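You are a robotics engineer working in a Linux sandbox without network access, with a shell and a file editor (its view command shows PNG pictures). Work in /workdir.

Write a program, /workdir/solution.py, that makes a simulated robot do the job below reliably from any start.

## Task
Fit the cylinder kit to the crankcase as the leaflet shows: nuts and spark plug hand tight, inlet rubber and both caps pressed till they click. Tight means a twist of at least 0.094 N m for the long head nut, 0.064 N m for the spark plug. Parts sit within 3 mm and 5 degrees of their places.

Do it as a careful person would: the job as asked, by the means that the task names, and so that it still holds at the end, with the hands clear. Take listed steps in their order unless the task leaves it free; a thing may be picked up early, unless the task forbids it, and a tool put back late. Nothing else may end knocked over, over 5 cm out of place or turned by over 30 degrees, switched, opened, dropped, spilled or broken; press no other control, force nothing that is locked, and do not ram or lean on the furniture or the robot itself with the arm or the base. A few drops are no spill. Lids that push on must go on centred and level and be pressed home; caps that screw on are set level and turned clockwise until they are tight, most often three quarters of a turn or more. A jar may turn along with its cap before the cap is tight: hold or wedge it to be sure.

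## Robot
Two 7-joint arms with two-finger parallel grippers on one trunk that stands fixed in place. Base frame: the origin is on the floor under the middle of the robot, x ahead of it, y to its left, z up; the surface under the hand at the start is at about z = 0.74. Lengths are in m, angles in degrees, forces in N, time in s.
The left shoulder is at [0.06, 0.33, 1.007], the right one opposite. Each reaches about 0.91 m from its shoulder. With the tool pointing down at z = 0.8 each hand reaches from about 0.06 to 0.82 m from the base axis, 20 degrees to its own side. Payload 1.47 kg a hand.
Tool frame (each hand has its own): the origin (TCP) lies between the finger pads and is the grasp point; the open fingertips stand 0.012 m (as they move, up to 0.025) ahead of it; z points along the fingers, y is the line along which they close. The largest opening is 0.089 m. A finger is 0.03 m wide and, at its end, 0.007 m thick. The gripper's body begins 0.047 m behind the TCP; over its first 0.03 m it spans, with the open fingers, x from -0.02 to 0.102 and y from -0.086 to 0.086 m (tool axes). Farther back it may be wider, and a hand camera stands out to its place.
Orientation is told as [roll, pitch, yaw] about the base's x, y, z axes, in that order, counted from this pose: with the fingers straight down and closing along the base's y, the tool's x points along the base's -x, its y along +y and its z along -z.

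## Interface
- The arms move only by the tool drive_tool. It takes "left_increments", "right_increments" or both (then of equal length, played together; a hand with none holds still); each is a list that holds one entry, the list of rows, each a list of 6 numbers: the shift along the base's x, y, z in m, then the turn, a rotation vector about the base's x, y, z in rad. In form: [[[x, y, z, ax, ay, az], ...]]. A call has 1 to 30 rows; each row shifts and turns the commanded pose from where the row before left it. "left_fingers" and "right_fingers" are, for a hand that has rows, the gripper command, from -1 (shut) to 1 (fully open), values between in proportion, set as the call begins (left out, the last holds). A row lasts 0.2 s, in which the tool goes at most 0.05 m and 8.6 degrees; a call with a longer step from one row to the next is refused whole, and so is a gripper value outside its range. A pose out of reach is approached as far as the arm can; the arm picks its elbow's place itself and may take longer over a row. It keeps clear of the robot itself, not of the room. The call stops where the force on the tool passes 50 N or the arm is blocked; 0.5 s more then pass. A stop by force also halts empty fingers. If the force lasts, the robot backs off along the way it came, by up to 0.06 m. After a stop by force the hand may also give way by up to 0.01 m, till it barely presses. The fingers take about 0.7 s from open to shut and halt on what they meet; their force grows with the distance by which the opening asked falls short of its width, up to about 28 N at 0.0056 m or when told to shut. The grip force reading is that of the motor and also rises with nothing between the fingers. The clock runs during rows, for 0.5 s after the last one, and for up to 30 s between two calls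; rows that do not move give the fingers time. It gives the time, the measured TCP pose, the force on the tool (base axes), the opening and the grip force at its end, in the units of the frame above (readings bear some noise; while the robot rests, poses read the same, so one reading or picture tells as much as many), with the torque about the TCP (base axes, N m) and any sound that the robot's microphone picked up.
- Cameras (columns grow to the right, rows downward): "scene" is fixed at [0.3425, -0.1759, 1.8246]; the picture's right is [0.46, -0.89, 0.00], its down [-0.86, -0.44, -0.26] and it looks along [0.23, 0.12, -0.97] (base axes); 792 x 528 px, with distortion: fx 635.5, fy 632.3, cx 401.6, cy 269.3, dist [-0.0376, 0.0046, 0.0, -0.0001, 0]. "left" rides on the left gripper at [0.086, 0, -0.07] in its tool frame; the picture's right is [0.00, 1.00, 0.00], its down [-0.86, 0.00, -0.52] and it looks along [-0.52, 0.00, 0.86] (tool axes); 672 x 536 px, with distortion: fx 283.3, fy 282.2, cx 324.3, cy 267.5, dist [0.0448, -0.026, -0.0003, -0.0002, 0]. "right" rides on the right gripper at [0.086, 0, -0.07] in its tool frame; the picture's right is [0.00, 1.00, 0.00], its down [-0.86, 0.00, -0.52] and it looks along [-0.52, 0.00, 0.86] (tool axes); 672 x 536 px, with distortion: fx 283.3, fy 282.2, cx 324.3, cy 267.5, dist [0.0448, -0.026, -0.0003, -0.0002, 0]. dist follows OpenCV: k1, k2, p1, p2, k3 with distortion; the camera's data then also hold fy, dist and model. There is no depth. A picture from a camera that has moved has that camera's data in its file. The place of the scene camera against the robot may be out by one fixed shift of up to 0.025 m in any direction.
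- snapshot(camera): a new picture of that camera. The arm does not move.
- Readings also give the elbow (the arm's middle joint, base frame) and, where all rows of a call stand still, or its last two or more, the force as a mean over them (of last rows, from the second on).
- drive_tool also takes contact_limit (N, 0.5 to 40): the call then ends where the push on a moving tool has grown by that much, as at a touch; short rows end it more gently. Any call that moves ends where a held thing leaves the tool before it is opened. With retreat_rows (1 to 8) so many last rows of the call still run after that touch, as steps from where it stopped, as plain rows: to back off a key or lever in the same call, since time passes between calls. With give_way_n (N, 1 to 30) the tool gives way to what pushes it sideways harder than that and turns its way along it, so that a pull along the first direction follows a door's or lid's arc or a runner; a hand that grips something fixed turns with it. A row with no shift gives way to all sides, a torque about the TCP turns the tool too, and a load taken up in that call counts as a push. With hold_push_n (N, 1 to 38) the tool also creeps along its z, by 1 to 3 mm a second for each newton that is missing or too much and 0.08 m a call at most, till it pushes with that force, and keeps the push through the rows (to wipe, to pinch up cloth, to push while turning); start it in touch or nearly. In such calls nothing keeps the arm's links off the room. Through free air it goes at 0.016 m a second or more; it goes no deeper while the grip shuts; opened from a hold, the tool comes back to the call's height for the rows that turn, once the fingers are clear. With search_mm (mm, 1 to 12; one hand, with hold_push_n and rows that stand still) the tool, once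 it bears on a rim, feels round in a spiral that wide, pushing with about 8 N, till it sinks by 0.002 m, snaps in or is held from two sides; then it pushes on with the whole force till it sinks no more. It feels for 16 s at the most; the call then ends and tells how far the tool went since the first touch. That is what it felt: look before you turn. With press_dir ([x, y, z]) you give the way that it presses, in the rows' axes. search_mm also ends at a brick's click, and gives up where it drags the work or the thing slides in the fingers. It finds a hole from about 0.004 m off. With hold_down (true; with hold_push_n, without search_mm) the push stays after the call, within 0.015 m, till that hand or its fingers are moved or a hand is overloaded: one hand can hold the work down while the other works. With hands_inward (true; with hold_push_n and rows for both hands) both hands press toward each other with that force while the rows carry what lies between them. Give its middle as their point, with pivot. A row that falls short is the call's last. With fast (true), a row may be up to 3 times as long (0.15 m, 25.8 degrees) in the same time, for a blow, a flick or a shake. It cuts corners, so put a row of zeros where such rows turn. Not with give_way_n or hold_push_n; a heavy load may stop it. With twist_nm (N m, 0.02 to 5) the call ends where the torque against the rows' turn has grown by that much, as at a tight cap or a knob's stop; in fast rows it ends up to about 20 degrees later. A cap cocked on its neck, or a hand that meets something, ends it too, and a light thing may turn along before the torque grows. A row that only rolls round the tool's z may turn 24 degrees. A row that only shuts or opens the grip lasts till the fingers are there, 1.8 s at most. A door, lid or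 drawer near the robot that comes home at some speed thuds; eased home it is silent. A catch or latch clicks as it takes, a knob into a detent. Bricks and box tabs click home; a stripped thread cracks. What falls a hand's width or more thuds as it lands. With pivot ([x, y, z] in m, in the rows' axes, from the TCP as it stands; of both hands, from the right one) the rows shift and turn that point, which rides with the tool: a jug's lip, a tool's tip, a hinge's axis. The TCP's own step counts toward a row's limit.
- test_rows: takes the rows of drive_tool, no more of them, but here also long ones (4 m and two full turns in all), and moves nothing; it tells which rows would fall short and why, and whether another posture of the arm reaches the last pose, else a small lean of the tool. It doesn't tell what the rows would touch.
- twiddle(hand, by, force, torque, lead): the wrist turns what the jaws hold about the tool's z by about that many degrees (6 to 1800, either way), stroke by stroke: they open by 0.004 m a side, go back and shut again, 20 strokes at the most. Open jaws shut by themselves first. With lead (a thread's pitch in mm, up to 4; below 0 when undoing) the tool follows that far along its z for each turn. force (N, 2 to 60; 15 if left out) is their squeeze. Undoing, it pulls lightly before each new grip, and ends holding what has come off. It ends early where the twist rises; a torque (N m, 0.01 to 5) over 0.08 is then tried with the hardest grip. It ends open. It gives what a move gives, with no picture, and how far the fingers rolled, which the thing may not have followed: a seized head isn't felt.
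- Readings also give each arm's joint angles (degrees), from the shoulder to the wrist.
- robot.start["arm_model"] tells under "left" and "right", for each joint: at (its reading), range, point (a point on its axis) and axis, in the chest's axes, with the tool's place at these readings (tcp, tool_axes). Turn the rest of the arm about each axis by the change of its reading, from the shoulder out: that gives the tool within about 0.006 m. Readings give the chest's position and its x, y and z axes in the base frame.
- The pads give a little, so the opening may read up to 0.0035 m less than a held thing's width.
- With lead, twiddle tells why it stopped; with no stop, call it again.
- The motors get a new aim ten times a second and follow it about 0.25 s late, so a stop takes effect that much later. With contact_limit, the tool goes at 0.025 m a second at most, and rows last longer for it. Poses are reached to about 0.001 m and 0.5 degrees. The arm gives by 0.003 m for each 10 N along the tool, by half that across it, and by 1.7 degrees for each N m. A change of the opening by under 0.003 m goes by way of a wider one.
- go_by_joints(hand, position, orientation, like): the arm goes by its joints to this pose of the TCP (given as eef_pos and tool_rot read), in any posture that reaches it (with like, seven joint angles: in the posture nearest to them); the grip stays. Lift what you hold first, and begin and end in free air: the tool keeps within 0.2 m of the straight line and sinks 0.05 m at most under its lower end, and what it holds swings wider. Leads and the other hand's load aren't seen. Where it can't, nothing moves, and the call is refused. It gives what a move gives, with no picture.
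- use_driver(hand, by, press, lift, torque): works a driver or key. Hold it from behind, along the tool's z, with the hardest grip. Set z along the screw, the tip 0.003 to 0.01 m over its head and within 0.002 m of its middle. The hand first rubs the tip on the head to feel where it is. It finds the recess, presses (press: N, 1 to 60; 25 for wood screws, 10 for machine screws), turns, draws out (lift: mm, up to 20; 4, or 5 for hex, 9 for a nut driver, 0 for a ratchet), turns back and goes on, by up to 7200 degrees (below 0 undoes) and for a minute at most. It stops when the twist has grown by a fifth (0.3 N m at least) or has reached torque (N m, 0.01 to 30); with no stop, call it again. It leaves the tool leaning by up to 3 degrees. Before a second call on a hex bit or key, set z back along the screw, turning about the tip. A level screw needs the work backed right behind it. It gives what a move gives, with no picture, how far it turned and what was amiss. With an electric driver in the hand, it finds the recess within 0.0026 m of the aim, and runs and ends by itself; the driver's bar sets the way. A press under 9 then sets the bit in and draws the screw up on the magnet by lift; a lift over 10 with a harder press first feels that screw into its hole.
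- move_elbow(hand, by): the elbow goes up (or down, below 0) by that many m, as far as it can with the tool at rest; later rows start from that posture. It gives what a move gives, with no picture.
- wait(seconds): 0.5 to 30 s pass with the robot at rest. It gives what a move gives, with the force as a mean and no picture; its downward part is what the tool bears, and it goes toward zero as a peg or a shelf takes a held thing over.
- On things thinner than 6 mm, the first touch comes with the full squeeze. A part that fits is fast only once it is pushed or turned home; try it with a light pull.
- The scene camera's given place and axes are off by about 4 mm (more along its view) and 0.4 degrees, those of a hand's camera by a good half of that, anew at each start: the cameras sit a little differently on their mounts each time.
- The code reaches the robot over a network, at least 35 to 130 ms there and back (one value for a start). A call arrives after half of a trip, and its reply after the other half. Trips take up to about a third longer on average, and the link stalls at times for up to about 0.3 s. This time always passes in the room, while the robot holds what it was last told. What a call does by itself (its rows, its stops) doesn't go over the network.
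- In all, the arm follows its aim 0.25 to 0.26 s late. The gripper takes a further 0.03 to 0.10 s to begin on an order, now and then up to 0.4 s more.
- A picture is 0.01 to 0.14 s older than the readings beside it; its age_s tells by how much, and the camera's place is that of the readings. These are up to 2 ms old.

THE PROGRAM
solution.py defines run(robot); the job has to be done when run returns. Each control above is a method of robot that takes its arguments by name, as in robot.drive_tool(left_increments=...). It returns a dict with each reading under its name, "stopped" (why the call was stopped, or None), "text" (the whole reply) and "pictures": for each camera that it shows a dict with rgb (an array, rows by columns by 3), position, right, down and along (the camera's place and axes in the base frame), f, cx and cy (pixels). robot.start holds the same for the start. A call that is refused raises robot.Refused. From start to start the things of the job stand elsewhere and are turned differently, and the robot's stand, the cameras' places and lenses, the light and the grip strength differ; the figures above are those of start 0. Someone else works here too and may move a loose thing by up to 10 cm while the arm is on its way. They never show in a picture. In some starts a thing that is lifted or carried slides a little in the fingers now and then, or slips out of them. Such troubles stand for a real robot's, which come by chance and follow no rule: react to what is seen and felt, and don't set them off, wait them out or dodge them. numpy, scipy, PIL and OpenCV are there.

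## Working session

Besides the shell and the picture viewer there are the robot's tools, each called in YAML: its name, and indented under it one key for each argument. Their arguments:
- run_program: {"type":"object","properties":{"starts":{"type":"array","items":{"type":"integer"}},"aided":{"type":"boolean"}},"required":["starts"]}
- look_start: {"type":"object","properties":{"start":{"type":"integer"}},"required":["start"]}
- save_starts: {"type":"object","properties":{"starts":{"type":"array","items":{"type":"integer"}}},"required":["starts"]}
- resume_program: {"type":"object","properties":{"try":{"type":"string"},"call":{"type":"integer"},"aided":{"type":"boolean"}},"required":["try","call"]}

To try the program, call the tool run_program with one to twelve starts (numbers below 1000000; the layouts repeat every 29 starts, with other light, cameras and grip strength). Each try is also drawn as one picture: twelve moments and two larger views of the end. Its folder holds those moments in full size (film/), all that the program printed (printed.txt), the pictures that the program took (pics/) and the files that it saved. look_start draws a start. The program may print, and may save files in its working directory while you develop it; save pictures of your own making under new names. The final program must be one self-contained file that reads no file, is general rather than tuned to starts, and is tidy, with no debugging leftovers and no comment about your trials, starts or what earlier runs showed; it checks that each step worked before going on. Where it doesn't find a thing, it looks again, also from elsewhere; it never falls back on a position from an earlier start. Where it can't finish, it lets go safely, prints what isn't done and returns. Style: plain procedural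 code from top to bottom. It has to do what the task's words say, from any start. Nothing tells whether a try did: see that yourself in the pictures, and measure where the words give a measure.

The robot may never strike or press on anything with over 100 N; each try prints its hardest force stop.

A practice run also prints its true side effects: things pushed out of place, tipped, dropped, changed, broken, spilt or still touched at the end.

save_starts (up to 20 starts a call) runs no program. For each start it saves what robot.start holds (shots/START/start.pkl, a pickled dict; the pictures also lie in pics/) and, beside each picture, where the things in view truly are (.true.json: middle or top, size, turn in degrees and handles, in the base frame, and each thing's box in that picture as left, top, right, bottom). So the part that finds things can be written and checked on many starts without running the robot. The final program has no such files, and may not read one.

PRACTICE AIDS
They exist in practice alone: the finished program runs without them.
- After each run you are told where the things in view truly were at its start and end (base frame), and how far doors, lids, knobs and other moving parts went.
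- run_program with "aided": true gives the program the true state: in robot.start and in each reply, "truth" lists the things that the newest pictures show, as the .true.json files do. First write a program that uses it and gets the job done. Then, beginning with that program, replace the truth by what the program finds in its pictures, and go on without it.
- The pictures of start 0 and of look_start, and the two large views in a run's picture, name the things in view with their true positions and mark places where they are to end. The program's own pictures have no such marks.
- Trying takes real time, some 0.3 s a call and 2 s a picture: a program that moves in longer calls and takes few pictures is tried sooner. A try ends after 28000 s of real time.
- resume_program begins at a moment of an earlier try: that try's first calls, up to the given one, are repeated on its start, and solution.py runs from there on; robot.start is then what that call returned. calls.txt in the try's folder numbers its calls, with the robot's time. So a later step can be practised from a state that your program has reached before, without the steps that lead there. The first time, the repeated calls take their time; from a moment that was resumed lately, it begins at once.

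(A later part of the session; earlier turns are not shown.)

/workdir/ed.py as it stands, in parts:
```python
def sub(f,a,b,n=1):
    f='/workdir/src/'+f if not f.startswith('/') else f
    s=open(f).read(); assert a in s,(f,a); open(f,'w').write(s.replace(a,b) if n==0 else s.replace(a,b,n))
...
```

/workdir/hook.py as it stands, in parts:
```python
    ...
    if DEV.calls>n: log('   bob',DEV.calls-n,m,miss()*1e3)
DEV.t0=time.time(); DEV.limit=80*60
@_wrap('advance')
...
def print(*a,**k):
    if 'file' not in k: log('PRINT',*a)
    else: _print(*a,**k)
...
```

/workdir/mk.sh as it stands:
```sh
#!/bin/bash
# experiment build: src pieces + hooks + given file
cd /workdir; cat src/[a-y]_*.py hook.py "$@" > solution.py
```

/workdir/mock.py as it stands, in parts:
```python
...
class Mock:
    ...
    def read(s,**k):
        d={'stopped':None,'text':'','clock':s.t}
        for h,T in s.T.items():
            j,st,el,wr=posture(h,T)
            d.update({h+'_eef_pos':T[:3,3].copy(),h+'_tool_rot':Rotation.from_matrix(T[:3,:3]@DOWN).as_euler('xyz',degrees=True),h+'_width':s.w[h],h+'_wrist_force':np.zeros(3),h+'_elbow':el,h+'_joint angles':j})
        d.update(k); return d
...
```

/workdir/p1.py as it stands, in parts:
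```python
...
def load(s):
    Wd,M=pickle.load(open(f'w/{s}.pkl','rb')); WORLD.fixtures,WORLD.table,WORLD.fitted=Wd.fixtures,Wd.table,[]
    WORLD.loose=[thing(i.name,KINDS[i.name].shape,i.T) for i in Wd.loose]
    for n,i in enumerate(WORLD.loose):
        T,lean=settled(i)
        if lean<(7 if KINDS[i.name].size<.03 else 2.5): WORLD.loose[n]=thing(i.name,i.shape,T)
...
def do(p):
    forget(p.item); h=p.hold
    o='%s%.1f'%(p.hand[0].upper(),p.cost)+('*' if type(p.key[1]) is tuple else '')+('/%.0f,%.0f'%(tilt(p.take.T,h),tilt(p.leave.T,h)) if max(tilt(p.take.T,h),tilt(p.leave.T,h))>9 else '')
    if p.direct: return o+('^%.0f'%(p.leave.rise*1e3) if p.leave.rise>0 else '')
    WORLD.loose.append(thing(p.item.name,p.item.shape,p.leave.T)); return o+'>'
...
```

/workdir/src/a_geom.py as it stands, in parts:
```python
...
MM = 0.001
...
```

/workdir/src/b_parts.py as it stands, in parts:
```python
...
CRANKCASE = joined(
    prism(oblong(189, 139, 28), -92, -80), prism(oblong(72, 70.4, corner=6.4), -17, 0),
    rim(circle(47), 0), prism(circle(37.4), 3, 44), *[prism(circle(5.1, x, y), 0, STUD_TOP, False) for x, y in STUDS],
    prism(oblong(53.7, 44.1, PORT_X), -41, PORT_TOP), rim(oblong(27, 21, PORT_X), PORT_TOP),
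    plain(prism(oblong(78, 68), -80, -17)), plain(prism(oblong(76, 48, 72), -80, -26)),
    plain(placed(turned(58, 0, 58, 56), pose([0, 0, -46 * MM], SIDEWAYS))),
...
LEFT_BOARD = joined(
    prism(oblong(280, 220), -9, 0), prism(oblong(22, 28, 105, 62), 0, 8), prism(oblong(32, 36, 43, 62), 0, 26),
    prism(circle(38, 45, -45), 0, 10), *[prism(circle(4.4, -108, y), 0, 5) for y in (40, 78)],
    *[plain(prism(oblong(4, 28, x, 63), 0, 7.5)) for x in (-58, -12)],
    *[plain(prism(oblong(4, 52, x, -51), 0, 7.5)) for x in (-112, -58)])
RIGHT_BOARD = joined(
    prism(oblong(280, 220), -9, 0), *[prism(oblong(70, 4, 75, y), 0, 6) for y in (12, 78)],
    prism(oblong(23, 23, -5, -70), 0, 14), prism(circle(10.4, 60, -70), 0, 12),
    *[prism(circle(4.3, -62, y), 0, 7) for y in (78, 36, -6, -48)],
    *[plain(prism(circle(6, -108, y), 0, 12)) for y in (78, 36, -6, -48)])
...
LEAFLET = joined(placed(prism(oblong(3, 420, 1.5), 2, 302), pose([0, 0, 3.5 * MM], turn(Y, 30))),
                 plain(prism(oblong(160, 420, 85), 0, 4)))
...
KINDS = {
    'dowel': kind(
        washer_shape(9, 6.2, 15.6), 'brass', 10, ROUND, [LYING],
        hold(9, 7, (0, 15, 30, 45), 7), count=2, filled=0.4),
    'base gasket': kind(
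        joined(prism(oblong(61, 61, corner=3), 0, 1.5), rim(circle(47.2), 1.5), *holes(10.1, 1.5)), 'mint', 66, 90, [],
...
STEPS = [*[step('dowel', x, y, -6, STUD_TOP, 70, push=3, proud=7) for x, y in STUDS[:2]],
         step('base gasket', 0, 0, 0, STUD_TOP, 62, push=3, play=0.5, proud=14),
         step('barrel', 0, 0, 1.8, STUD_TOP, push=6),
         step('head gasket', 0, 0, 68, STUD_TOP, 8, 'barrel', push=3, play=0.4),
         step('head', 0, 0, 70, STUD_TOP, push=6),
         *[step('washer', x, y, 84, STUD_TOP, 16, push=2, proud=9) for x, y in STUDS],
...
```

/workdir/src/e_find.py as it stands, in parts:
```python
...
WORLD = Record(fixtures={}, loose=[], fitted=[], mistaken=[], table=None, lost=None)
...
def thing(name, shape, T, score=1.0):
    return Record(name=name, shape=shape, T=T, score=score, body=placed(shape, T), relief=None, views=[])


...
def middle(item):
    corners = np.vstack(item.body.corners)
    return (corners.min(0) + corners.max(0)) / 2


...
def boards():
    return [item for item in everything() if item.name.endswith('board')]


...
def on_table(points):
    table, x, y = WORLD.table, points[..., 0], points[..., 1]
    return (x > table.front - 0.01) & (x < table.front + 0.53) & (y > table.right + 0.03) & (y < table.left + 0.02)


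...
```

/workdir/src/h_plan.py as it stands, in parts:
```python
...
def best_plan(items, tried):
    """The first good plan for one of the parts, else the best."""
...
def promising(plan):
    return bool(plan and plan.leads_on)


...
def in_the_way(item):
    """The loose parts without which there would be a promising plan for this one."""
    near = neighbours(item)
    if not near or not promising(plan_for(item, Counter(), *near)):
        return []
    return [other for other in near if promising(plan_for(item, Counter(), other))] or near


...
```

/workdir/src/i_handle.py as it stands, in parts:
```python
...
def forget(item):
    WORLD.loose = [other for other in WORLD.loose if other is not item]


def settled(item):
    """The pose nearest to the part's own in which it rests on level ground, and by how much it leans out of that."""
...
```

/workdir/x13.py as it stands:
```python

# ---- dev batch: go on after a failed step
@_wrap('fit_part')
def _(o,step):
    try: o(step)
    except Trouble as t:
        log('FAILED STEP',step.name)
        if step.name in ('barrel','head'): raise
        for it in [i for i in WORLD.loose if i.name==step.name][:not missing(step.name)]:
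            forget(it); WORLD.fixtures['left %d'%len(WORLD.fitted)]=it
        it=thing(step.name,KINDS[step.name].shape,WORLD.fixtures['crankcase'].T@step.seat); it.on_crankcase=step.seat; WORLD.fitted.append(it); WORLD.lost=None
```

```bash
cd /workdir; cat src/e_find.py; cat /tmp/pa.txt
```

```text
# ---------------------------------------------------------------- finding things

# Ranges of log(red/green), log(blue/green) and log(green), counted from the colour of the table.
COLOURS = {
    'green': (-0.07, 0.10, -0.10, 0.09, -9, 9), 'blue': (-0.2, 0.17, 0.22, 9, -9, 9),
    'mint': (-0.25, -0.05, -0.14, 0.0, -0.3, 9), 'copper': (0.47, 0.85, -0.6, -0.08, -9, 9),
    'brass': (0.03, 0.62, -1.5, -0.27, -9, 9), 'zinc': (-0.03, 0.43, -0.48, -0.08, -9, 9),
    'red': (0.85, 9, -9, 9, -9, 9), 'yellow': (0.3, 0.85, -9, -0.6, -0.4, 9),
    'black': (0.14, 0.40, 0.03, 0.32, -9, 0.0), 'grey': (0.14, 0.43, -0.08, 0.26, -9, 9)}
TINTS = {'left': 0, 'right': 0}
CELL = 3 * MM
GRID = np.stack(np.meshgrid(np.arange(0.15, 1.05, CELL), np.arange(-0.85, 0.75, CELL), indexing='ij'), -1)
LEVEL, FREE = (3, 3, 0.3, 0.2, 0.2, 8), (3, 3, 3, 6, 6, 8)      # slack of a fit

# fixtures: the crankcase, boards and leaflet. loose and fitted: the parts. mistaken: what a closer look did not
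# bear out. table: its edges. lost: the hand and the place at which a part last went missing.
WORLD = Record(fixtures={}, loose=[], fitted=[], mistaken=[], table=None, lost=None)
LOAD = {'left': None, 'right': None}                            # what each hand holds: the part and its pose in the tool


def thing(name, shape, T, score=1.0):
    return Record(name=name, shape=shape, T=T, score=score, body=placed(shape, T), relief=None, views=[])


def everything(*skip):
    return [item for item in (*WORLD.fixtures.values(), *WORLD.loose, *WORLD.fitted) if all(item is not s for s in skip)]


def middle(item):
    corners = np.vstack(item.body.corners)
    return (corners.min(0) + corners.max(0)) / 2


def outline(item):
    """A few points on the thing's edges."""
    return item.body.edges[::len(item.body.edges) // 60 + 1, :3]


def uncovered(view, shapes):
    """1 for the pixels that none of the shapes covers."""
    mask = np.ones(view.rgb.shape[:2], np.float32)
    for corners in (c for shape in shapes for c in shape.corners):
        cv2.fillConvexPoly(mask, cv2.convexHull(project(view, corners).clip(-2000, 2000).astype(np.int32)), 0)
    return mask


def prepare(view):
    """Adds to the view its colours and the run of its edges, and counts its colours toward the camera's tint."""
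    r, g, b = np.moveaxis(np.log(cv2.GaussianBlur(view.rgb, (0, 0), 0.8) + 3), -1, 0)
    view.tones, view.colours = np.dstack([r - g, b - g, g]), {}
    view.free = cv2.erode(uncovered(view, [view.gripper]), np.ones((11, 11)))
    u, w, _ = view.tones[(view.free > 0) & (g > 3.5)][::7].T
    TINTS[view.hand] += np.histogram2d(u, w, 100, [[-0.6, 0.4]] * 2)[0]
    gx, gy = view.slopes
    run = np.dstack([dot(gx, gx) - dot(gy, gy), 2 * dot(gx, gy)])
    size = np.hypot(run[..., 0], run[..., 1])
    view.busy = size / (size + 0.05 ** 2)
    view.run = cv2.GaussianBlur(run * (view.free / (size + 0.05 ** 2))[..., None], (0, 0), 1.5)
    return view


def table_tone(hand):
    """The table's colour in that hand's camera: the commonest one that has the boards' colour beside it."""
    counts = np.sqrt(cv2.GaussianBlur(TINTS[hand], (0, 0), 1.5))
    both = counts[:55, :65] * counts[28:83, 7:72]
    return -0.595 + 0.01 * np.array(np.unravel_index(both.argmax(), both.shape))


def coloured(view, colour):
    """1 for the pixels that have that colour."""
    if colour not in view.colours:
        table = [] if colour == 'green' else view.tones[..., 2][coloured(view, 'green') * view.free > 0]
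        tone = np.r_[table_tone(view.hand), np.median(table) if len(table) > 5000 else 4.6]
        limits = COLOURS['grey' if colour == 'steel' else colour] + tone.repeat(2)
        view.colours[colour] = cv2.inRange(view.tones, limits[::2], limits[1::2])
    return view.colours[colour] / np.float32(255)


def ground_plan(views, colour, height, masks=None):
    """For each cell of GRID, the share of the views that see that colour there, at that height. Near views count more."""
    rough = np.dstack([GRID[::10, ::10], np.full(GRID[::10, ::10].shape[:2], height)])
    index = np.stack(np.indices(GRID.shape[:2])[::-1], -1) / 10
    total = 0
    for view, mask in zip(views, masks or [v.free for v in views]):
        nearness = np.minimum(0.35 / np.linalg.norm(rough - camera(view)[:3, 3], axis=-1), 1) ** 4
        there = sample(np.dstack([project(view, rough), nearness]).astype(np.float32), index)
        shown = coloured(view, colour) * (view.busy if colour == 'steel' else 1)
        total = total + there[..., 2:] * cv2.remap(np.dstack([shown * mask, mask]), there[..., :2], None, cv2.INTER_LINEAR)
    return total[..., 0] / (total[..., 1] + 0.15)


def peaks(answer, apart, most, least):
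    """The highest cells of the answer, some way apart."""
    answer, found = answer.copy(), []
    while len(found) < most and answer.max() > least:
        i, j = np.unravel_index(answer.argmax(), answer.shape)
        found.append((i, j))
        cv2.circle(answer, (int(j), int(i)), int(apart / CELL), -1.0, -1)
    return found


def rectangles(plan, length, width, yaws, most=1, open_back=False):
    """Poses of rectangles (sizes in mm) that stand out of the plan."""
    reach = int(np.hypot(length, width) * MM / 2 / CELL) + 8
    answers = []
    for yaw in yaws:
        offsets = (np.stack(np.indices((2 * reach + 1,) * 2), -1) - reach) * CELL / MM @ turn(Z, yaw)[:2, :2]
        out = (np.abs(offsets) - [length / 2, width / 2]).max(-1)
        counted = offsets[..., 0] < (0 if open_back else np.inf)
        inside, outside = (out < 0) & (out > -25) & counted, (out > 0) & (out < 15) & counted
        answers.append(cv2.filter2D(plan, -1, np.float32(inside / inside.sum() - outside / outside.sum())))
    return [pose([*GRID[cell], 0], turn(Z, yaws[np.array([a[cell] for a in answers]).argmax()]))
            for cell in peaks(np.max(answers, 0), 0.8 * width * MM, most, 0.1)]


def best_views(views, point, screens=(), most=4):
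    """The nearest views in which the point shows."""
    ranked = []
    for view in views:
        eye, uv = camera(view)[:3, 3], project(view, point)
        if (dot(point - eye, camera(view)[:3, 2]) > 0 and in_picture(view, uv, 12) and view.free[int(uv[1]), int(uv[0])]
                and not hidden(point[None], eye, screens)[0]):
            ranked.append((np.linalg.norm(point - eye), len(ranked), view))
    return [view for _, _, view in sorted(ranked)[:most]]


def fit_fixture(name, shape, guesses, views):
    fits = [fit(shape, T, views, (8, 8, 0.3, 0.1, 0.1, 5), (8, 8, 6, 4, 3, 2, 1.5, 1, 1), most=300) for T in guesses]
    best = max(fits, key=lambda f: f.evidence)
    return thing(name, shape, best.T, best.score)


def find_crankcase(views):
    plates = rectangles(ground_plan(views, 'blue', TABLE + 0.012), 189, 139, range(0, 180, 4))
    guesses = [T @ pose([0, 0, DECK], turn(Z, yaw)) @ pose([-0.028, 0, 0]) for T in plates for yaw in (0, 180)]
    found = fit_fixture('crankcase', CRANKCASE, guesses, views) if guesses else None
    return found if found and found.score > 0.18 else None


def find_surroundings(views):
    """Enters the table's edges, the boards and the leaflet in WORLD."""
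    green = ground_plan(views, 'green', TABLE)
    green = cv2.morphologyEx(np.uint8(green > 0.5), cv2.MORPH_OPEN, np.ones((5, 5)))
    xs, ys = GRID[green.sum(1) > 50, 0, 0], GRID[0, green.sum(0) > 40, 1]
    WORLD.table = Record(front=xs.min(), right=ys.min(), left=ys.max())
    inside = (GRID[..., 0] > xs.min()) & (GRID[..., 1] > ys.min()) & (GRID[..., 1] < ys.max())
    grey = ground_plan(views, 'grey', BOARD) * inside
    back = GRID[..., 0] > xs.min() + 0.35
    printed = (grey + ground_plan(views, 'blue', BOARD) - green) * back
    for T in rectangles(printed, 80, 420, range(-45, 46, 3), open_back=True):
        WORLD.fixtures['leaflet'] = fit_fixture('leaflet', LEAFLET, [T @ pose([-0.041, 0, TABLE])], views)
    boards = sorted(rectangles(grey * (GRID[..., 0] < xs.min() + 0.42), 280, 220, range(-45, 46, 3), 2), key=lambda T: -T[1, 3])
    for T, name, shape in zip(boards, ('left board', 'right board'), (LEFT_BOARD, RIGHT_BOARD)):
        WORLD.fixtures[name] = fit_fixture(name, shape, [shifted(T, BOARD * Z)], views)


def boards():
    return [item for item in everything() if item.name.endswith('board')]


def screens_for(point, skip=None):
    """The hulls of the other things that may stand between a camera and the point. A board hides only what lies beside it."""
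    plates = [board.body.hulls[0] for board in boards()]
    return [hull for hull in plates if 0 < (hull[:4, :3] @ point - hull[:4, 3]).max() < 0.03] + [
        hull for item in everything(skip, *boards()) for hull, corners in zip(item.body.hulls, item.body.corners)
        if corners[:, 2].max() > point[2] - 0.03 and np.linalg.norm(corners.mean(0) - point) < 0.2]


def resting(shape, axes, spot):
    """The pose in which the shape, so turned, stands with its middle on the spot."""
    corners = np.vstack(shape.corners) @ axes.T
    low, high = corners.min(0), corners.max(0)
    return pose(spot - [*(low + high)[:2] / 2, low[2]], axes)


def rough_poses(kind, spot, views, screens, most=3):
    """Poses near the spot in which the part's edges run best with those in the views."""
    reach, pace = 6 * MM + kind.size * 0.3, 1.8 * MM + kind.size / 70
    steps = np.arange(-reach, reach + MM, pace)
    offsets = np.array(list(product(steps, steps, (0, BOARD - TABLE, 17 * MM))))
    ranked = []
    for i, rest in enumerate(kind.rests):
        period = 360 if i else min(kind.symmetry, 180)
        for yaw in np.arange(0, period, 7.5 if kind.size > 0.05 and period > ROUND else 15):
            T = resting(kind.shape, turn(Z, yaw) @ rest, np.r_[spot, TABLE])
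            total, count = np.zeros(len(offsets)), 20
            for view in views:
                edges = kind.shape.edges[visible_edges(kind.shape, shifted(T, 9 * MM * Z), view, screens, 90)]
                if len(edges):
                    points = carry(T, edges[:, :3])
                    uv = project(view, points)
                    u, v = unit(project(view, points + 0.1 * MM * edges[:, 3:6] @ T[:3, :3].T) - uv).T
                    moves = project(view, points.mean(0) + offsets) - project(view, points.mean(0))
                    total += np.einsum('ijk,jk->i', sample(view.run, uv + moves[:, None]), np.c_[v * v - u * u, -2 * u * v])
                    count += len(edges)
            ranked.append((-total.max() / count, len(ranked), shifted(T, offsets[total.argmax()])))
    return [T for _, _, T in sorted(ranked)[:most]]


def colour_share(item, views):
    """How much of what the views show of the part has its colour."""
    shown = area = 1e-6
    for view in views:
        mask = (1 - uncovered(view, [item.body])) * view.free
        shown, area = shown + (mask * coloured(view, KINDS[item.name].colour)).sum(), area + mask.sum()
    return shown / area


def best_fit(shape, guesses, views, screens):
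    return max((fit(shape, T, views, FREE, (3, 2, 2, 1.5, 1, 1), screens) for T in guesses), key=lambda f: f.evidence)


def polished(name, found, views, screens):
    """Tries whether the part fits better leaning a little, or turned by quarters."""
    kind = KINDS[name]
    centre = pose(np.vstack(kind.shape.corners).mean(0) * Z)
    for turns in ([turn(axis, 11) for axis in (X, Y, -X, -Y)], [turn(Z, a) for a in range(90, kind.symmetry, 90)]) * 2:
        guesses = [found.T] + [found.T @ centre @ pose(axes=R) @ inverse(centre) for R in turns]
        found = best_fit(kind.shape, guesses, views, screens)
    return found


def unexplained(view):
    """1 for the pixels that show the table, a board or the crankcase's plate and nothing that is known to stand there."""
    table, eye = WORLD.table, camera(view)[:3, 3]
    flat = ('left board', 'right board', 'crankcase')
    mask = view.free * uncovered(view, [Record(corners=item.body.corners[item.name in flat:]) for item in everything()])
    for board in boards():
        for uv in project(view, board.body.edges[:, :3]).clip(-50, 2000):
            cv2.circle(mask, (int(uv[0]), int(uv[1])), 3, 0, -1)
    uv = np.stack(np.indices(mask[::8, ::8].shape)[::-1], -1) * 8 + 4
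    sights = sight_lines(view, uv).reshape(*uv.shape[:2], 3)
    x, y, _ = np.moveaxis(eye + sights * (TABLE - eye[2]) / np.minimum(sights[..., 2:], -0.01), -1, 0)
    inside = (x > table.front - 0.04) & (x < table.front + 0.6) & (y > table.right + 0.02) & (y < table.left + 0.05)
    return mask * cv2.resize(np.float32(inside), mask.shape[::-1])


def on_table(points):
    table, x, y = WORLD.table, points[..., 0], points[..., 1]
    return (x > table.front - 0.01) & (x < table.front + 0.53) & (y > table.right + 0.03) & (y < table.left + 0.02)


def seeds(name, views, masks, most):
    """The spots of the table that look most like the part."""
    kind = KINDS[name]
    height = np.ptp(np.vstack(kind.shape.corners)[:, 2])
    plan = np.max([ground_plan(views, kind.colour, TABLE + 5 * MM + share * height, masks) for share in (0.25, 0.7)], 0)
    width = kind.size / CELL
    answer = (cv2.GaussianBlur(plan, (0, 0), width / 4) - 0.7 * cv2.GaussianBlur(plan, (0, 0), width / 1.5)) * on_table(GRID)
    return [np.r_[GRID[cell], BOARD + height / 2] for cell in peaks(answer, 0.7 * kind.size + 6 * MM, most, 0.05)]


def grounded(shape, T):
    """The pose, lifted if the shape would dip into the table or a board."""
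    dips = np.array([TABLE, BOARD]) - carry(T, np.vstack(shape.corners))[:, 2].min()
    return shifted(T, dips[(dips > 0) & (dips < 4 * MM)].sum() * Z)


def rated(name, found, views):
    """The fit as a thing, whose score also tells how well its colour agrees."""
    item = thing(name, KINDS[name].shape, grounded(KINDS[name].shape, found.T))
    item.colour = colour_share(item, views)
    item.score = found.score * min(item.colour / KINDS[name].filled, 1) * on_table(middle(item))
    return item


def candidate(name, point, views):
    """The part as it fits best near the point, or None."""
    kind, screens = KINDS[name], screens_for(point)
    near = best_views(views, point, screens)
    if not near:
        return None
    found = best_fit(kind.shape, rough_poses(kind, point[:2], near, screens), near, screens)
    if kind.size > 0.03 and found.score > 0.12:
        found = polished(name, found, near, screens)
    return rated(name, found, near)


def on_holders(name, views):
    """The part as it fits on each of the holders that the boards have for it."""
    for board, x, y in HOLDERS.get(name, []):
        if board in WORLD.fixtures:
            T = WORLD.fixtures[board].T @ pose([x * MM, y * MM, 8 * MM])
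            screens = screens_for(T[:3, 3])
            near = best_views(views, T[:3, 3], screens)
            if near:
                yield rated(name, fit(KINDS[name].shape, T, near, LEVEL, (2, 2, 1.5, 1, 1), screens), near)


def overlapping(a, b):
    apart = np.linalg.norm((middle(a) - middle(b))[:2])
    return (apart < 0.3 * (KINDS[a.name].size + KINDS[b.name].size) + 3 * MM
            or any((hull[:, :3] @ middle(a) - hull[:, 3]).max() < 2 * MM for hull in b.body.hulls))


def missing(name):
    held = [load.item for load in LOAD.values() if load]
    return KINDS[name].count - sum(item.name == name for item in WORLD.loose + WORLD.fitted + held)


def accept(found):
    """Enters the best of the parts found in WORLD, as far as they are missing."""
    for item in sorted(filter(None, found), key=lambda item: -item.score * item.colour ** 0.5):
        clash = any(overlapping(item, other) for other in WORLD.loose + [o for o in WORLD.mistaken if o.name == item.name])
        if item.score > 0.16 and missing(item.name) and not clash:
            WORLD.loose.append(item)


def find_parts(views):
    """Searches the views for the parts that are missing, the most telling ones first."""
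    for group in (('plug cap', 'inlet cap'), ('reed block', 'inlet rubber'), ('barrel', 'head'),
                  ('head gasket', 'base gasket', 'washer'), ('nut', 'dowel'), ('spark plug',)):
        accept([item for name in group if missing(name) for item in on_holders(name, views)])
        names = [name for name in group if missing(name)]
        masks = [unexplained(view) for view in views if names]
        accept([candidate(name, point, views) for name in names
                for point in seeds(name, views, masks, missing(name) + (7 if KINDS[name].size < 0.03 else 3))])
19 97s dow:FAIL dow:FAIL gas:- hea:R5.7/18,30 was:R4.1/30,30^12 was:- was:- was:- nut:L4.5 plu:R2.9>L0.9 blo:[reed block]R31.1*/18,18>[reed block]R29.6*>[reed block]L29.5*>[reed block]L29.5*>[reed block]R29.5*>LOOP rub:FAIL
23 11s dow:FAIL dow:FAIL bar:- was:FAIL was:- was:- was:- nut:- nut:- nut:- plu:R2.5>L0.5 cap:-
3 23s dow:L10.8*/35,55^22 was:- was:- was:- was:- nut:L3.3/15,15>L0.5 nut:- nut:- nut:- plu:- blo:L3.9>R1.9/15,15^3
28 36s dow:FAIL gas:- was:- was:- was:- was:- nut:L16.8*>L8.8*/55,35>R0.5 plu:-
26 11s dow:R4.4/30,30^36 was:- was:- was:- was:- blo:L7.9*/8,59>R1.3/15,15^3
24 16s hea:- was:- was:- was:- was:- nut:L3.3/15,15>R0.6 plu:R4.3 blo:-
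22 40s dow:R22.2*/45,45>R10.1*/35,55^42 was:- was:- was:- was:- blo:FAIL rub:FAIL
21 8s dow:- was:- was:- nut:L3.4/15,15>R0.5 nut:- plu:-
```

```bash
cd /workdir; export OMP_NUM_THREADS=1 OPENBLAS_NUM_THREADS=1; cat ed.py; python3 - <<'E'
from ed import *
sub('src/e_find.py',"""    item.score = found.score * min(item.colour / KINDS[name].filled, 1) * on_table(middle(item))
""","""    sunk = any((board.body.hulls[0] @ np.r_[middle(item), -1]).max() < -MM for board in boards())
    item.score = found.score * min(item.colour / KINDS[name].filled, 1) * (on_table(middle(item)) and not sunk)
""")
E
grep -n "sunk" src/e_find.py; ls runs/*/state00.pk; ls w; cat smoke.py
```

```text
def sub(f,a,b,n=1):
    f='/workdir/src/'+f if not f.startswith('/') else f
    s=open(f).read(); assert a in s,(f,a); open(f,'w').write(s.replace(a,b) if n==0 else s.replace(a,b,n))
def redef(f,name,new):
    """replace the top-level def of that name"""
    import re
    f='/workdir/src/'+f; s=open(f).read(); m=re.search(r'^def %s\(.*?(?=\n\n\n|\Z)'%name,s,re.S|re.M); assert m,(f,name)
    tail=s[m.end():]; open(f,'w').write(s[:m.start()]+new.strip('\n')+(tail if tail else '\n') if new.strip() else s[:m.start()]+tail.lstrip('\n'))
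runs/022_start31/state00.pk
runs/022_start38/state00.pk
runs/022_start40/state00.pk
runs/022_start41/state00.pk
runs/024_start31/state00.pk
runs/024_start38/state00.pk
runs/024_start40/state00.pk
runs/024_start41/state00.pk
runs/025_start59/state00.pk
runs/025_start61/state00.pk
runs/025_start62/state00.pk
runs/025_start66/state00.pk
runs/026_start87/state00.pk
runs/026_start88/state00.pk
runs/026_start89/state00.pk
runs/026_start90/state00.pk
runs/026_start91/state00.pk
runs/026_start92/state00.pk
runs/026_start93/state00.pk
runs/026_start94/state00.pk
runs/026_start95/state00.pk
runs/026_start96/state00.pk
runs/026_start97/state00.pk
runs/026_start98/state00.pk
runs/027_start100/state00.pk
runs/027_start101/state00.pk
runs/027_start102/state00.pk
runs/027_start103/state00.pk
runs/031_start108/state00.pk
runs/031_start118/state00.pk
runs/031_start121/state00.pk
runs/031_start122/state00.pk
runs/032_start101/state00.pk
runs/032_start118/state00.pk
runs/032_start38/state00.pk
runs/032_start59/state00.pk
runs/033_start106/state00.pk
runs/033_start113/state00.pk
runs/033_start151/state00.pk
runs/033_start180/state00.pk
runs/034_start110/state00.pk
runs/034_start115/state00.pk
runs/034_start119/state00.pk
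runs/034_start135/state00.pk
0.pkl
1.pkl
10.pkl
11.pkl
12.pkl
13.pkl
14.pkl
15.pkl
16.pkl
17.pkl
18.pkl
19.pkl
2.pkl
20.pkl
21.pkl
22.pkl
23.pkl
24.pkl
25.pkl
26.pkl
27.pkl
28.pkl
29.pkl
3.pkl
31.pkl
34.pkl
35.pkl
36.pkl
38.pkl
39.pkl
4.pkl
40.pkl
41.pkl
45.pkl
47.pkl
5.pkl
50.pkl
52.pkl
55.pkl
6.pkl
7.pkl
8.pkl
87.pkl
88.pkl
89.pkl
9.pkl
90.pkl
91.pkl
92.pkl
93.pkl
94.pkl
95.pkl
96.pkl
97.pkl
98.pkl
loads.pk
# logic smoke test with a kinematic mock and faked perception
import sys,os,pickle,numpy as np
os.makedirs('/tmp/smoke',exist_ok=True); os.chdir('/tmp/smoke')
import glob
G={'__name__':'sol'}
for f in sorted(glob.glob('/workdir/src/[a-y]_*.py')): exec(compile(open(f).read(),f,'exec'),G)
src=open('/workdir/mock.py').read().split("if __name__")[0].replace('from dev import *','')
exec(src,G)
exec('''
import pickle
Mock.twiddle=lambda s,**a: s.read(**{'fingers rolled':2000},stopped='the twist at the wrist rose to the torque asked for')
def photograph(hand):
    T=tool(hand)
    return Record(hand=hand,rgb=np.zeros((536,672,3),np.float32),given=T@CAMERA_MOUNT,focal=np.array([283.,283]),centre=np.array([330.,268]),dist=np.zeros(5),gripper=gripper_shape(T,opening(hand)),free=np.ones((536,672)))
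def prepare(v): return v
def fit(shape,T,*a,**k): return Record(T=T,score=.8,evidence=1)
def colour_share(*a): return 1
def candidate(*a): return None
def holding(h): return True
def survey():
    Wd,M=pickle.load(open(f'/workdir/w/{START}.pkl','rb')); WORLD.fixtures,WORLD.table,WORLD.fitted=Wd.fixtures,Wd.table,[]
    WORLD.loose=[thing(i.name,KINDS[i.name].shape,i.T,i.score) for i in Wd.loose]
    CRANKCASE_SEEN.update(left=WORLD.fixtures['crankcase'].T,right=WORLD.fixtures['crankcase'].T)
''',G)
exec(compile(open('/workdir/hook.py').read().replace("pickle.dump(dict(png","0 and pickle.dump(dict(png"),'hook','exec'),G)
for s in sys.argv[1:]:
    G['START']=int(s); m=G['Mock'](); G['run'](m); print(s,'sim time',m.t,'calls',G['DEV'].calls,'pics',G['DEV'].n)Traceback (most recent call last):
  File "<stdin>", line 2, in <module>
  File "/workdir/ed.py", line 3, in sub
    s=open(f).read(); assert a in s,(f,a); open(f,'w').write(s.replace(a,b) if n==0 else s.replace(a,b,n))
      ~~~~^^^
FileNotFoundError: [Errno 2] No such file or directory: '/workdir/src/src/e_find.py'
```

```bash
cd /workdir; export OMP_NUM_THREADS=1 OPENBLAS_NUM_THREADS=1; python3 - <<'E'
from ed import *
sub('e_find.py',"""    item.score = found.score * min(item.colour / KINDS[name].filled, 1) * on_table(middle(item))
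""","""    sunk = any((board.body.hulls[0] @ np.r_[middle(item), -1]).max() < -MM for board in boards())
    item.score = found.score * min(item.colour / KINDS[name].filled, 1) * (on_table(middle(item)) and not sunk)
""")
E
cat > p6.py <<'E'
# planner dry run on state00.pk of runs
from p1 import *
import glob
def load6(path):
    s=pickle.load(open(path,'rb')); shapes={'crankcase':CRANKCASE,'left board':LEFT_BOARD,'right board':RIGHT_BOARD,'leaflet':LEAFLET,**{k:v.shape for k,v in KINDS.items()}}
    full=lambda b: thing(b.name,shapes[b.name],b.T,b.score)
    WORLD.fixtures={k:full(v) for k,v in s['fixtures'].items()}; WORLD.loose=list(map(full,s['loose'])); WORLD.fitted=[]; WORLD.table=s['table']
    for n,i in enumerate(WORLD.loose):
        T,lean=settled(i)
        if lean<(12 if KINDS[i.name].size<.03 else 2.5): WORLD.loose[n]=thing(i.name,i.shape,T)
def dry(s):
    t=time.time(); out=[]
    for hop in range(4):
        p=best_plan(filter(shut_in,WORLD.loose),Counter())
        if not p: break
        out.append('EARLY[%s]%s'%(p.item.name,do(p)))
    for st in STEPS:
        k=KINDS[st.name]; o=st.name.split()[-1][:3]+':'
        for hop in range(5):
            items=[i for i in WORLD.loose if i.name==st.name]; p=best_plan(items,Counter())
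            if not promising(p):
                p=best_plan([b for i in items for b in in_the_way(i)],Counter()) or p
                if p: o+='[%s]'%p.item.name
            if not p:
                o+='FAIL' if items else '-'; forget(items[0] if items else None); break
            o+=do(p)
            if p.direct: break
        else: o+='LOOP'; forget(next(i for i in WORLD.loose if i.name==st.name))
        WORLD.fitted.append(thing(st.name,k.shape,WORLD.fixtures['crankcase'].T@st.seat)); out+=[o] if '>' in o or not p or p.cost>5 else []
    print(s,'L%d'%(s%29),'%.0fs'%(time.time()-t),' '.join(out),flush=True)
if __name__=='__main__':
  for s in map(int,sys.argv[1:]):
    if os.path.exists(f'w/{s}.pkl') and s not in (31,38,40,41): load(s)
    else: load6(sorted(glob.glob(f'runs/*_start{s}/state00.pk'))[-1])
    dry(s)
E
(timeout 280 python3 p6.py 135 110 115 119 113 100 101 102 103 108 122 121 118 > /tmp/pa.txt 2>&1 &) ; timeout 200 python3 smoke.py 88 2>&1 | tail -5; cat /tmp/pa.txt; grep -c . /tmp/smoke/log.txt; grep PRINT /tmp/smoke/log.txt | head
```

```text
88 sim time 1029.400000000062 calls 697 pics 99
220
1023 PRINT Not done: the inlet rubber or a cap was not heard to click.
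```

```bash
cd /workdir; sleep 45; cat /tmp/pa.txt; ps aux | grep p6.py | grep -v grep
```

```text
135 L19 63s dow:L17.1*>L9.6*/35,55^19 plu:R2.9>L0.9 blo:L14.3*>L5.2/37,30>R1.5/15,15^3 rub:L4.5/4,35>R1.5/15,15
agent     7144  0.0  0.0   7696  3256 ?        S    01:25   0:00 timeout 280 python3 p6.py 135 110 115 119 113 100 101 102 103 108 122 121 118
```

```bash
cd /workdir; cat x9.py; for d in runs/031_* runs/033_* runs/034_*; do echo $d $(stat -c %y $d/001.pkl | cut -c12-19) $(stat -c %y $d/state00.pk | cut -c12-19) $(stat -c %y $d/log.txt | cut -c12-19) $(tail -1 $d/log.txt | cut -c1-40); done; cat /tmp/pa.txt; cat runs/034_start115/last.txt; echo; grep -E "==" runs/034_start115/log.txt
```

```text
# ---- dev batch: short nut threads, provoked drops, go on after a failed step
import random
NDROPS=(0,0)
for _s in STEPS:
    if _s.name=='nut': _s.seat=shifted(_s.seat,4.9*MM*Z); _s.entry-=4.9*MM; _s.thread=Record(pitch=1,twist=.15,start=1*MM)
@_wrap('screw_in')
def _(o,hand,thread):
    if thread.pitch!=1: return o(hand,thread)
    call('twiddle',hand=hand,by=360,lead=1,force=15,torque=.15); return True
@_wrap('take_stand')
def _(o):
    DEV.rng=r=random.Random(str(ROBOT.now['left_eef_pos'])+str(ROBOT.now['right_eef_pos'])+str(os.getpid()))
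    DEV.drop=set(r.sample([2,4,6,8],NDROPS[0])+r.sample([0,1,3,5,10,12,14,15,16,17,18],NDROPS[1])); log('will drop',DEV.drop); o()
import os
@_wrap('take_up')
def _(o,plan):
    o(plan); k=len(WORLD.fitted); h=plan.hand
    if k in DEV.drop and plan.direct:
        DEV.drop.discard(k); here=tool(h); d=(WORLD.fixtures['crankcase'].T-here)[:3,3]*[1,1,0]
        T=shifted(here,d*DEV.rng.uniform(.1,.55)+DEV.rng.uniform(.02,.1)*Z)
        T=shifted(T,max(0,.012-headroom(skyline(15),T,hand_points(h,WIDE)))*Z)
        travel(h,T); log('  DROP',show(held(h))); set_fingers(h,WIDE); raise Trouble('DEV drop')
@_wrap('fit_part')
def _(o,step):
    try: o(step)
    except Trouble as t:
        log('FAILED STEP',step.name)
        if step.name in ('barrel','head'): raise
        for it in [i for i in WORLD.loose if i.name==step.name][:not missing(step.name)]:
            forget(it); WORLD.fixtures['left %d'%len(WORLD.fitted)]=it
        it=thing(step.name,KINDS[step.name].shape,WORLD.fixtures['crankcase'].T@step.seat); it.on_crankcase=step.seat; WORLD.fitted.append(it); WORLD.lost=None
runs/031_start108 19:03:04 19:05:15 19:48:19 1545 sight #172 n1 0.63 [0.1 0.2 0.8]
runs/031_start118 19:03:04 19:05:21 19:41:29 1369 lower 25 STOP
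runs/031_start121 19:03:04 19:05:18 19:58:56 2629 PRINT Stopped: the inlet cap cannot
runs/031_start122 19:03:04 19:05:20 19:44:10 1531 sight #141 n1 0.61 [-0.1 0. 0.
runs/033_start106 21:10:59 21:12:49 21:20:59 596 lower 8 [-138.8 -48.2 -81.1]
runs/033_start113 21:10:58 21:13:00 21:22:00 648 END clicks 1 False
runs/033_start151 21:11:02 21:13:07 21:22:56 653 END clicks 1 False
runs/033_start180 21:11:02 21:13:09 21:24:13 680 END clicks 1 False
runs/034_start110 21:57:20 22:00:55 23:27:25 4587 PRINT Not done: the inlet rubber or
runs/034_start115 21:57:17 21:59:44 22:55:54 2225 sight #164 n1 0.75 [-0.1 -0.2 1.
runs/034_start119 21:57:19 21:59:53 23:05:27 2782 sight #265 n1 0.61 [ 0.3 -0.3 0.
runs/034_start135 21:57:20 21:59:38 01:08:11 3469 sight #227 n1 0.64 [-0. -0.1 1.
135 L19 63s dow:L17.1*>L9.6*/35,55^19 plu:R2.9>L0.9 blo:L14.3*>L5.2/37,30>R1.5/15,15^3 rub:L4.5/4,35>R1.5/15,15
110 L23 21s gas:[reed block]L3.1>L2.3^32 nut:R3.3/15,15>L1.1 nut:R4.7/30,30>L0.5 plu:R2.5>L0.5
Tue Dec 22 22:55:56 2026 893 drive_tool {'right_increments': [[[0.00040000000000001146, -9.999999999998899e-05, 0.000600000000000156, 0.002678259158444885, -0.0028386267788444866, 0.003493700247706506], [0.0, 0.0, 0.0, 0.0, 0.0, 0.0]]]}
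 107 == 0 dowel call 69
 194 == 1 dowel call 98
 325 == 2 base gasket call 161
 373 == 3 barrel call 190
 423 == 4 head gasket call 219
 474 == 5 head call 255
 520 == 6 washer call 286
 566 == 7 washer call 318
 610 == 8 washer call 349
 688 == 9 washer call 402
 741 == 10 nut call 440
 958 == 11 nut call 476
1176 == 12 nut call 516
1383 == 13 nut call 556
1685 == 14 spark plug call 649
1826 == 15 plug cap call 679
1868 == 16 reed block call 706
1916 == 17 inlet rubber call 736
2152 == 18 inlet cap call 844
```

```bash
cd /workdir; cat /tmp/pa.txt; sed -i 's/DEV.limit=80\*60/DEV.limit=72*60/' hook.py; ./mk.sh x13.py; python3 -c "import ast;ast.parse(open('solution.py').read())"; cp -r src src_bak6
```

```text
135 L19 63s dow:L17.1*>L9.6*/35,55^19 plu:R2.9>L0.9 blo:L14.3*>L5.2/37,30>R1.5/15,15^3 rub:L4.5/4,35>R1.5/15,15
110 L23 21s gas:[reed block]L3.1>L2.3^32 nut:R3.3/15,15>L1.1 nut:R4.7/30,30>L0.5 plu:R2.5>L0.5
```

run_program:
  starts: [164,139,111,109]

```text
start 164: the program ran to its end; ended at 4188 s after 2089 calls; force stops 0; side effects: none; picture: runs/035_start164/film.png
truly, at the start (base frame, m): crankcase stand middle [0.658, 0.012, 0.833], turned -67.0 degrees; hollow dowel middle [0.662, 0.417, 0.748], turned -56.0 degrees; hollow dowel middle [0.698, 0.163, 0.744], turned 6.0 degrees; green base gasket middle [0.507, 0.231, 0.758], turned -90.0 degrees; cylinder barrel middle [0.627, 0.237, 0.791], turned -90.0 degrees; copper head gasket middle [0.557, 0.345, 0.758], turned -90.0 degrees; cylinder head middle [0.737, -0.163, 0.763], turned -176.0 degrees; head washer middle [0.495, -0.169, 0.758], turned -88.0 degrees; head washer middle [0.497, -0.211, 0.758], turned -88.0 degrees; head washer middle [0.498, -0.253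, 0.758], turned -88.0 degrees; head washer middle [0.499, -0.295, 0.758], turned -88.0 degrees; reed valve block middle [0.767, 0.21, 0.758], turned 144.0 degrees; long head nut middle [0.47, -0.043, 0.753], turned 114.0 degrees; long head nut middle [0.472, 0.076, 0.753], turned 21.0 degrees; long head nut middle [0.602, -0.442, 0.753], turned 94.0 degrees; long head nut middle [0.496, -0.354, 0.762], turned -171.0 degrees
truly, at the end (base frame, m): crankcase stand middle [0.658, 0.012, 0.833], turned -67.0 degrees; cylinder barrel middle [0.639, 0.034, 0.861], turned -67.0 degrees; cylinder head middle [0.647, 0.038, 0.914], turned -67.0 degrees; reed valve block middle [0.679, -0.038, 0.808], turned -67.0 degrees; long head nut middle [0.677, 0.026, 0.931], turned -59.0 degrees; long head nut middle [0.659, 0.068, 0.931], turned 124.0 degrees; long head nut middle [0.635, 0.007, 0.931], turned -137.0 degrees; long head nut middle [0.617, 0.05, 0.931], turned -112.0 degrees; spark plug middle [0.647, 0.038, 0.948], turned 121.0 degrees; red plug cap middle [0.647, 0.038, 0.976], turned 47.0 degrees; inlet rubber middle [0.711, -0.095, 0.759], turned 121.0 degrees; yellow dust cap middle [0.735, -0.166, 0.755], turned -153.0 degrees

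start 139: the program ran to its end; ended at 2700 s after 1173 calls; force stops 0; side effects: none; picture: runs/035_start139/film.png
truly, at the start (base frame, m): crankcase stand middle [0.657, 0.17, 0.833], turned -94.0 degrees; hollow dowel middle [0.413, 0.428, 0.748], turned -15.0 degrees; hollow dowel middle [0.711, 0.384, 0.757], turned -89.0 degrees; green base gasket middle [0.499, 0.357, 0.758], turned -92.0 degrees; cylinder barrel middle [0.62, 0.36, 0.791], turned -92.0 degrees; copper head gasket middle [0.552, 0.469, 0.758], turned -92.0 degrees; cylinder head middle [0.635, -0.076, 0.768], turned -67.0 degrees; head washer middle [0.46, -0.023, 0.758], turned -88.0 degrees; head washer middle [0.461, -0.065, 0.758], turned -88.0 degrees; head washer middle [0.463, -0.107, 0.758], turned -88.0 degrees; head washer middle [0.465, -0.149, 0.758], turned -88.0 degrees; reed valve block middle [0.488, 0.282, 0.756], turned 117.0 degrees; long head nut middle [0.53, 0.189, 0.753], turned -28.0 degrees; long head nut middle [0.76, -0.134, 0.753], turned -153.0 degrees; long head nut middle [0.501, -0.071, 0.762], turned 62.0 degrees; long head nut middle [0.778, 0.065, 0.753], turned 11.0 degrees
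truly, at the end (base frame, m): crankcase stand middle [0.657, 0.17, 0.833], turned -94.0 degrees; cylinder barrel middle [0.648, 0.199, 0.861], turned -94.0 degrees; cylinder head middle [0.658, 0.198, 0.915], turned -94.0 degrees; reed valve block middle [0.653, 0.116, 0.808], turned -93.0 degrees; long head nut middle [0.637, 0.222, 0.931], turned -35.0 degrees; long head nut middle [0.634, 0.176, 0.931], turned 121.0 degrees; long head nut middle [0.68, 0.173, 0.931], turned 125.0 degrees; long head nut middle [0.683, 0.219, 0.931], turned 72.0 degrees; spark plug middle [0.659, 0.197, 0.948], turned -125.0 degrees; red plug cap middle [0.659, 0.197, 0.976], turned 43.0 degrees; inlet rubber middle [0.498, 0.21, 0.759], turned -99.0 degrees; yellow dust cap middle [0.508, 0.11, 0.746], turned 28.0 degrees

start 111: the program ran to its end; ended at 4310 s after 2551 calls; force stops 0; side effects: none; picture: runs/035_start111/film.png
truly, at the start (base frame, m): crankcase stand middle [0.536, 0.034, 0.833], turned -85.0 degrees; hollow dowel middle [0.329, 0.348, 0.748], turned -80.0 degrees; hollow dowel middle [0.364, 0.031, 0.748], turned -149.0 degrees; green base gasket middle [0.418, 0.265, 0.758], turned -97.0 degrees; cylinder barrel middle [0.538, 0.257, 0.791], turned -97.0 degrees; copper head gasket middle [0.481, 0.372, 0.758], turned -97.0 degrees; cylinder head middle [0.704, -0.35, 0.753], turned -27.0 degrees; head washer middle [0.395, -0.16, 0.758], turned -90.0 degrees; head washer middle [0.395, -0.202, 0.758], turned -90.0 degrees; head washer middle [0.395, -0.244, 0.758], turned -90.0 degrees; head washer middle [0.395, -0.286, 0.758], turned -90.0 degrees; reed valve block middle [0.585, 0.362, 0.76], turned 82.0 degrees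; long head nut middle [0.738, -0.226, 0.753], turned 110.0 degrees; long head nut middle [0.425, 0.035, 0.753], turned -132.0 degrees; long head nut middle [0.333, -0.176, 0.753], turned -34.0 degrees; long head nut middle [0.355, -0.346, 0.753], turned 85.0 degrees
truly, at the end (base frame, m): crankcase stand middle [0.536, 0.034, 0.833], turned -85.0 degrees; cylinder barrel middle [0.524, 0.062, 0.861], turned -85.0 degrees; cylinder head middle [0.534, 0.062, 0.914], turned 95.0 degrees; head washer middle [0.513, 0.037, 0.916], turned -154.0 degrees; reed valve block middle [0.541, -0.019, 0.808], turned -85.0 degrees; inlet rubber middle [0.546, -0.1, 0.76], turned 99.0 degrees; yellow dust cap middle [0.55, -0.101, 0.786], turned 177.0 degrees

start 109: the program ran to its end; ended at 3520 s after 1864 calls; force stops 0; side effects: cyl lid on the floor; picture: runs/035_start109/film.png
truly, at the start (base frame, m): crankcase stand middle [0.489, 0.121, 0.833], turned 105.0 degrees; hollow dowel middle [0.319, 0.265, 0.757], turned -172.0 degrees; hollow dowel middle [0.571, 0.259, 0.757], turned 122.0 degrees; green base gasket middle [0.358, 0.315, 0.758], turned -92.0 degrees; cylinder barrel middle [0.325, 0.064, 0.782], turned 177.0 degrees; copper head gasket middle [0.412, 0.427, 0.758], turned -92.0 degrees; cylinder head middle [0.464, -0.06, 0.766], turned 9.0 degrees; head washer middle [0.345, -0.06, 0.758], turned -90.0 degrees; head washer middle [0.345, -0.102, 0.758], turned -90.0 degrees; head washer middle [0.345, -0.144, 0.758], turned -90.0 degrees; head washer middle [0.345, -0.186, 0.758], turned -90.0 degrees; reed valve block middle [0.607, 0.468, 0.756], turned -109.0 degrees; long head nut middle [0.358, -0.22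, 0.762], turned -151.0 degrees; long head nut middle [0.424, -0.269, 0.753], turned -123.0 degrees; long head nut middle [0.468, -0.24, 0.762], turned -68.0 degrees; long head nut middle [0.428, -0.338, 0.753], turned -58.0 degrees
truly, at the end (base frame, m): crankcase stand middle [0.489, 0.121, 0.833], turned 105.0 degrees; cylinder barrel middle [0.506, 0.096, 0.861], turned 105.0 degrees; cylinder head middle [0.496, 0.094, 0.914], turned 105.0 degrees; reed valve block middle [0.475, 0.174, 0.808], turned 105.0 degrees; long head nut middle [0.48, 0.066, 0.931], turned -35.0 degrees; long head nut middle [0.524, 0.078, 0.931], turned 9.0 degrees; long head nut middle [0.512, 0.122, 0.931], turned 79.0 degrees; long head nut middle [0.468, 0.11, 0.931], turned -25.0 degrees; spark plug middle [0.496, 0.094, 0.948], turned 118.0 degrees; red plug cap middle [0.496, 0.094, 0.976], turned -162.0 degrees; inlet rubber middle [0.458, 0.24, 0.764], turned -74.0 degrees; cylinder parts board middle [0.445, 0.364, 0.757], turned -92.0 degrees
```

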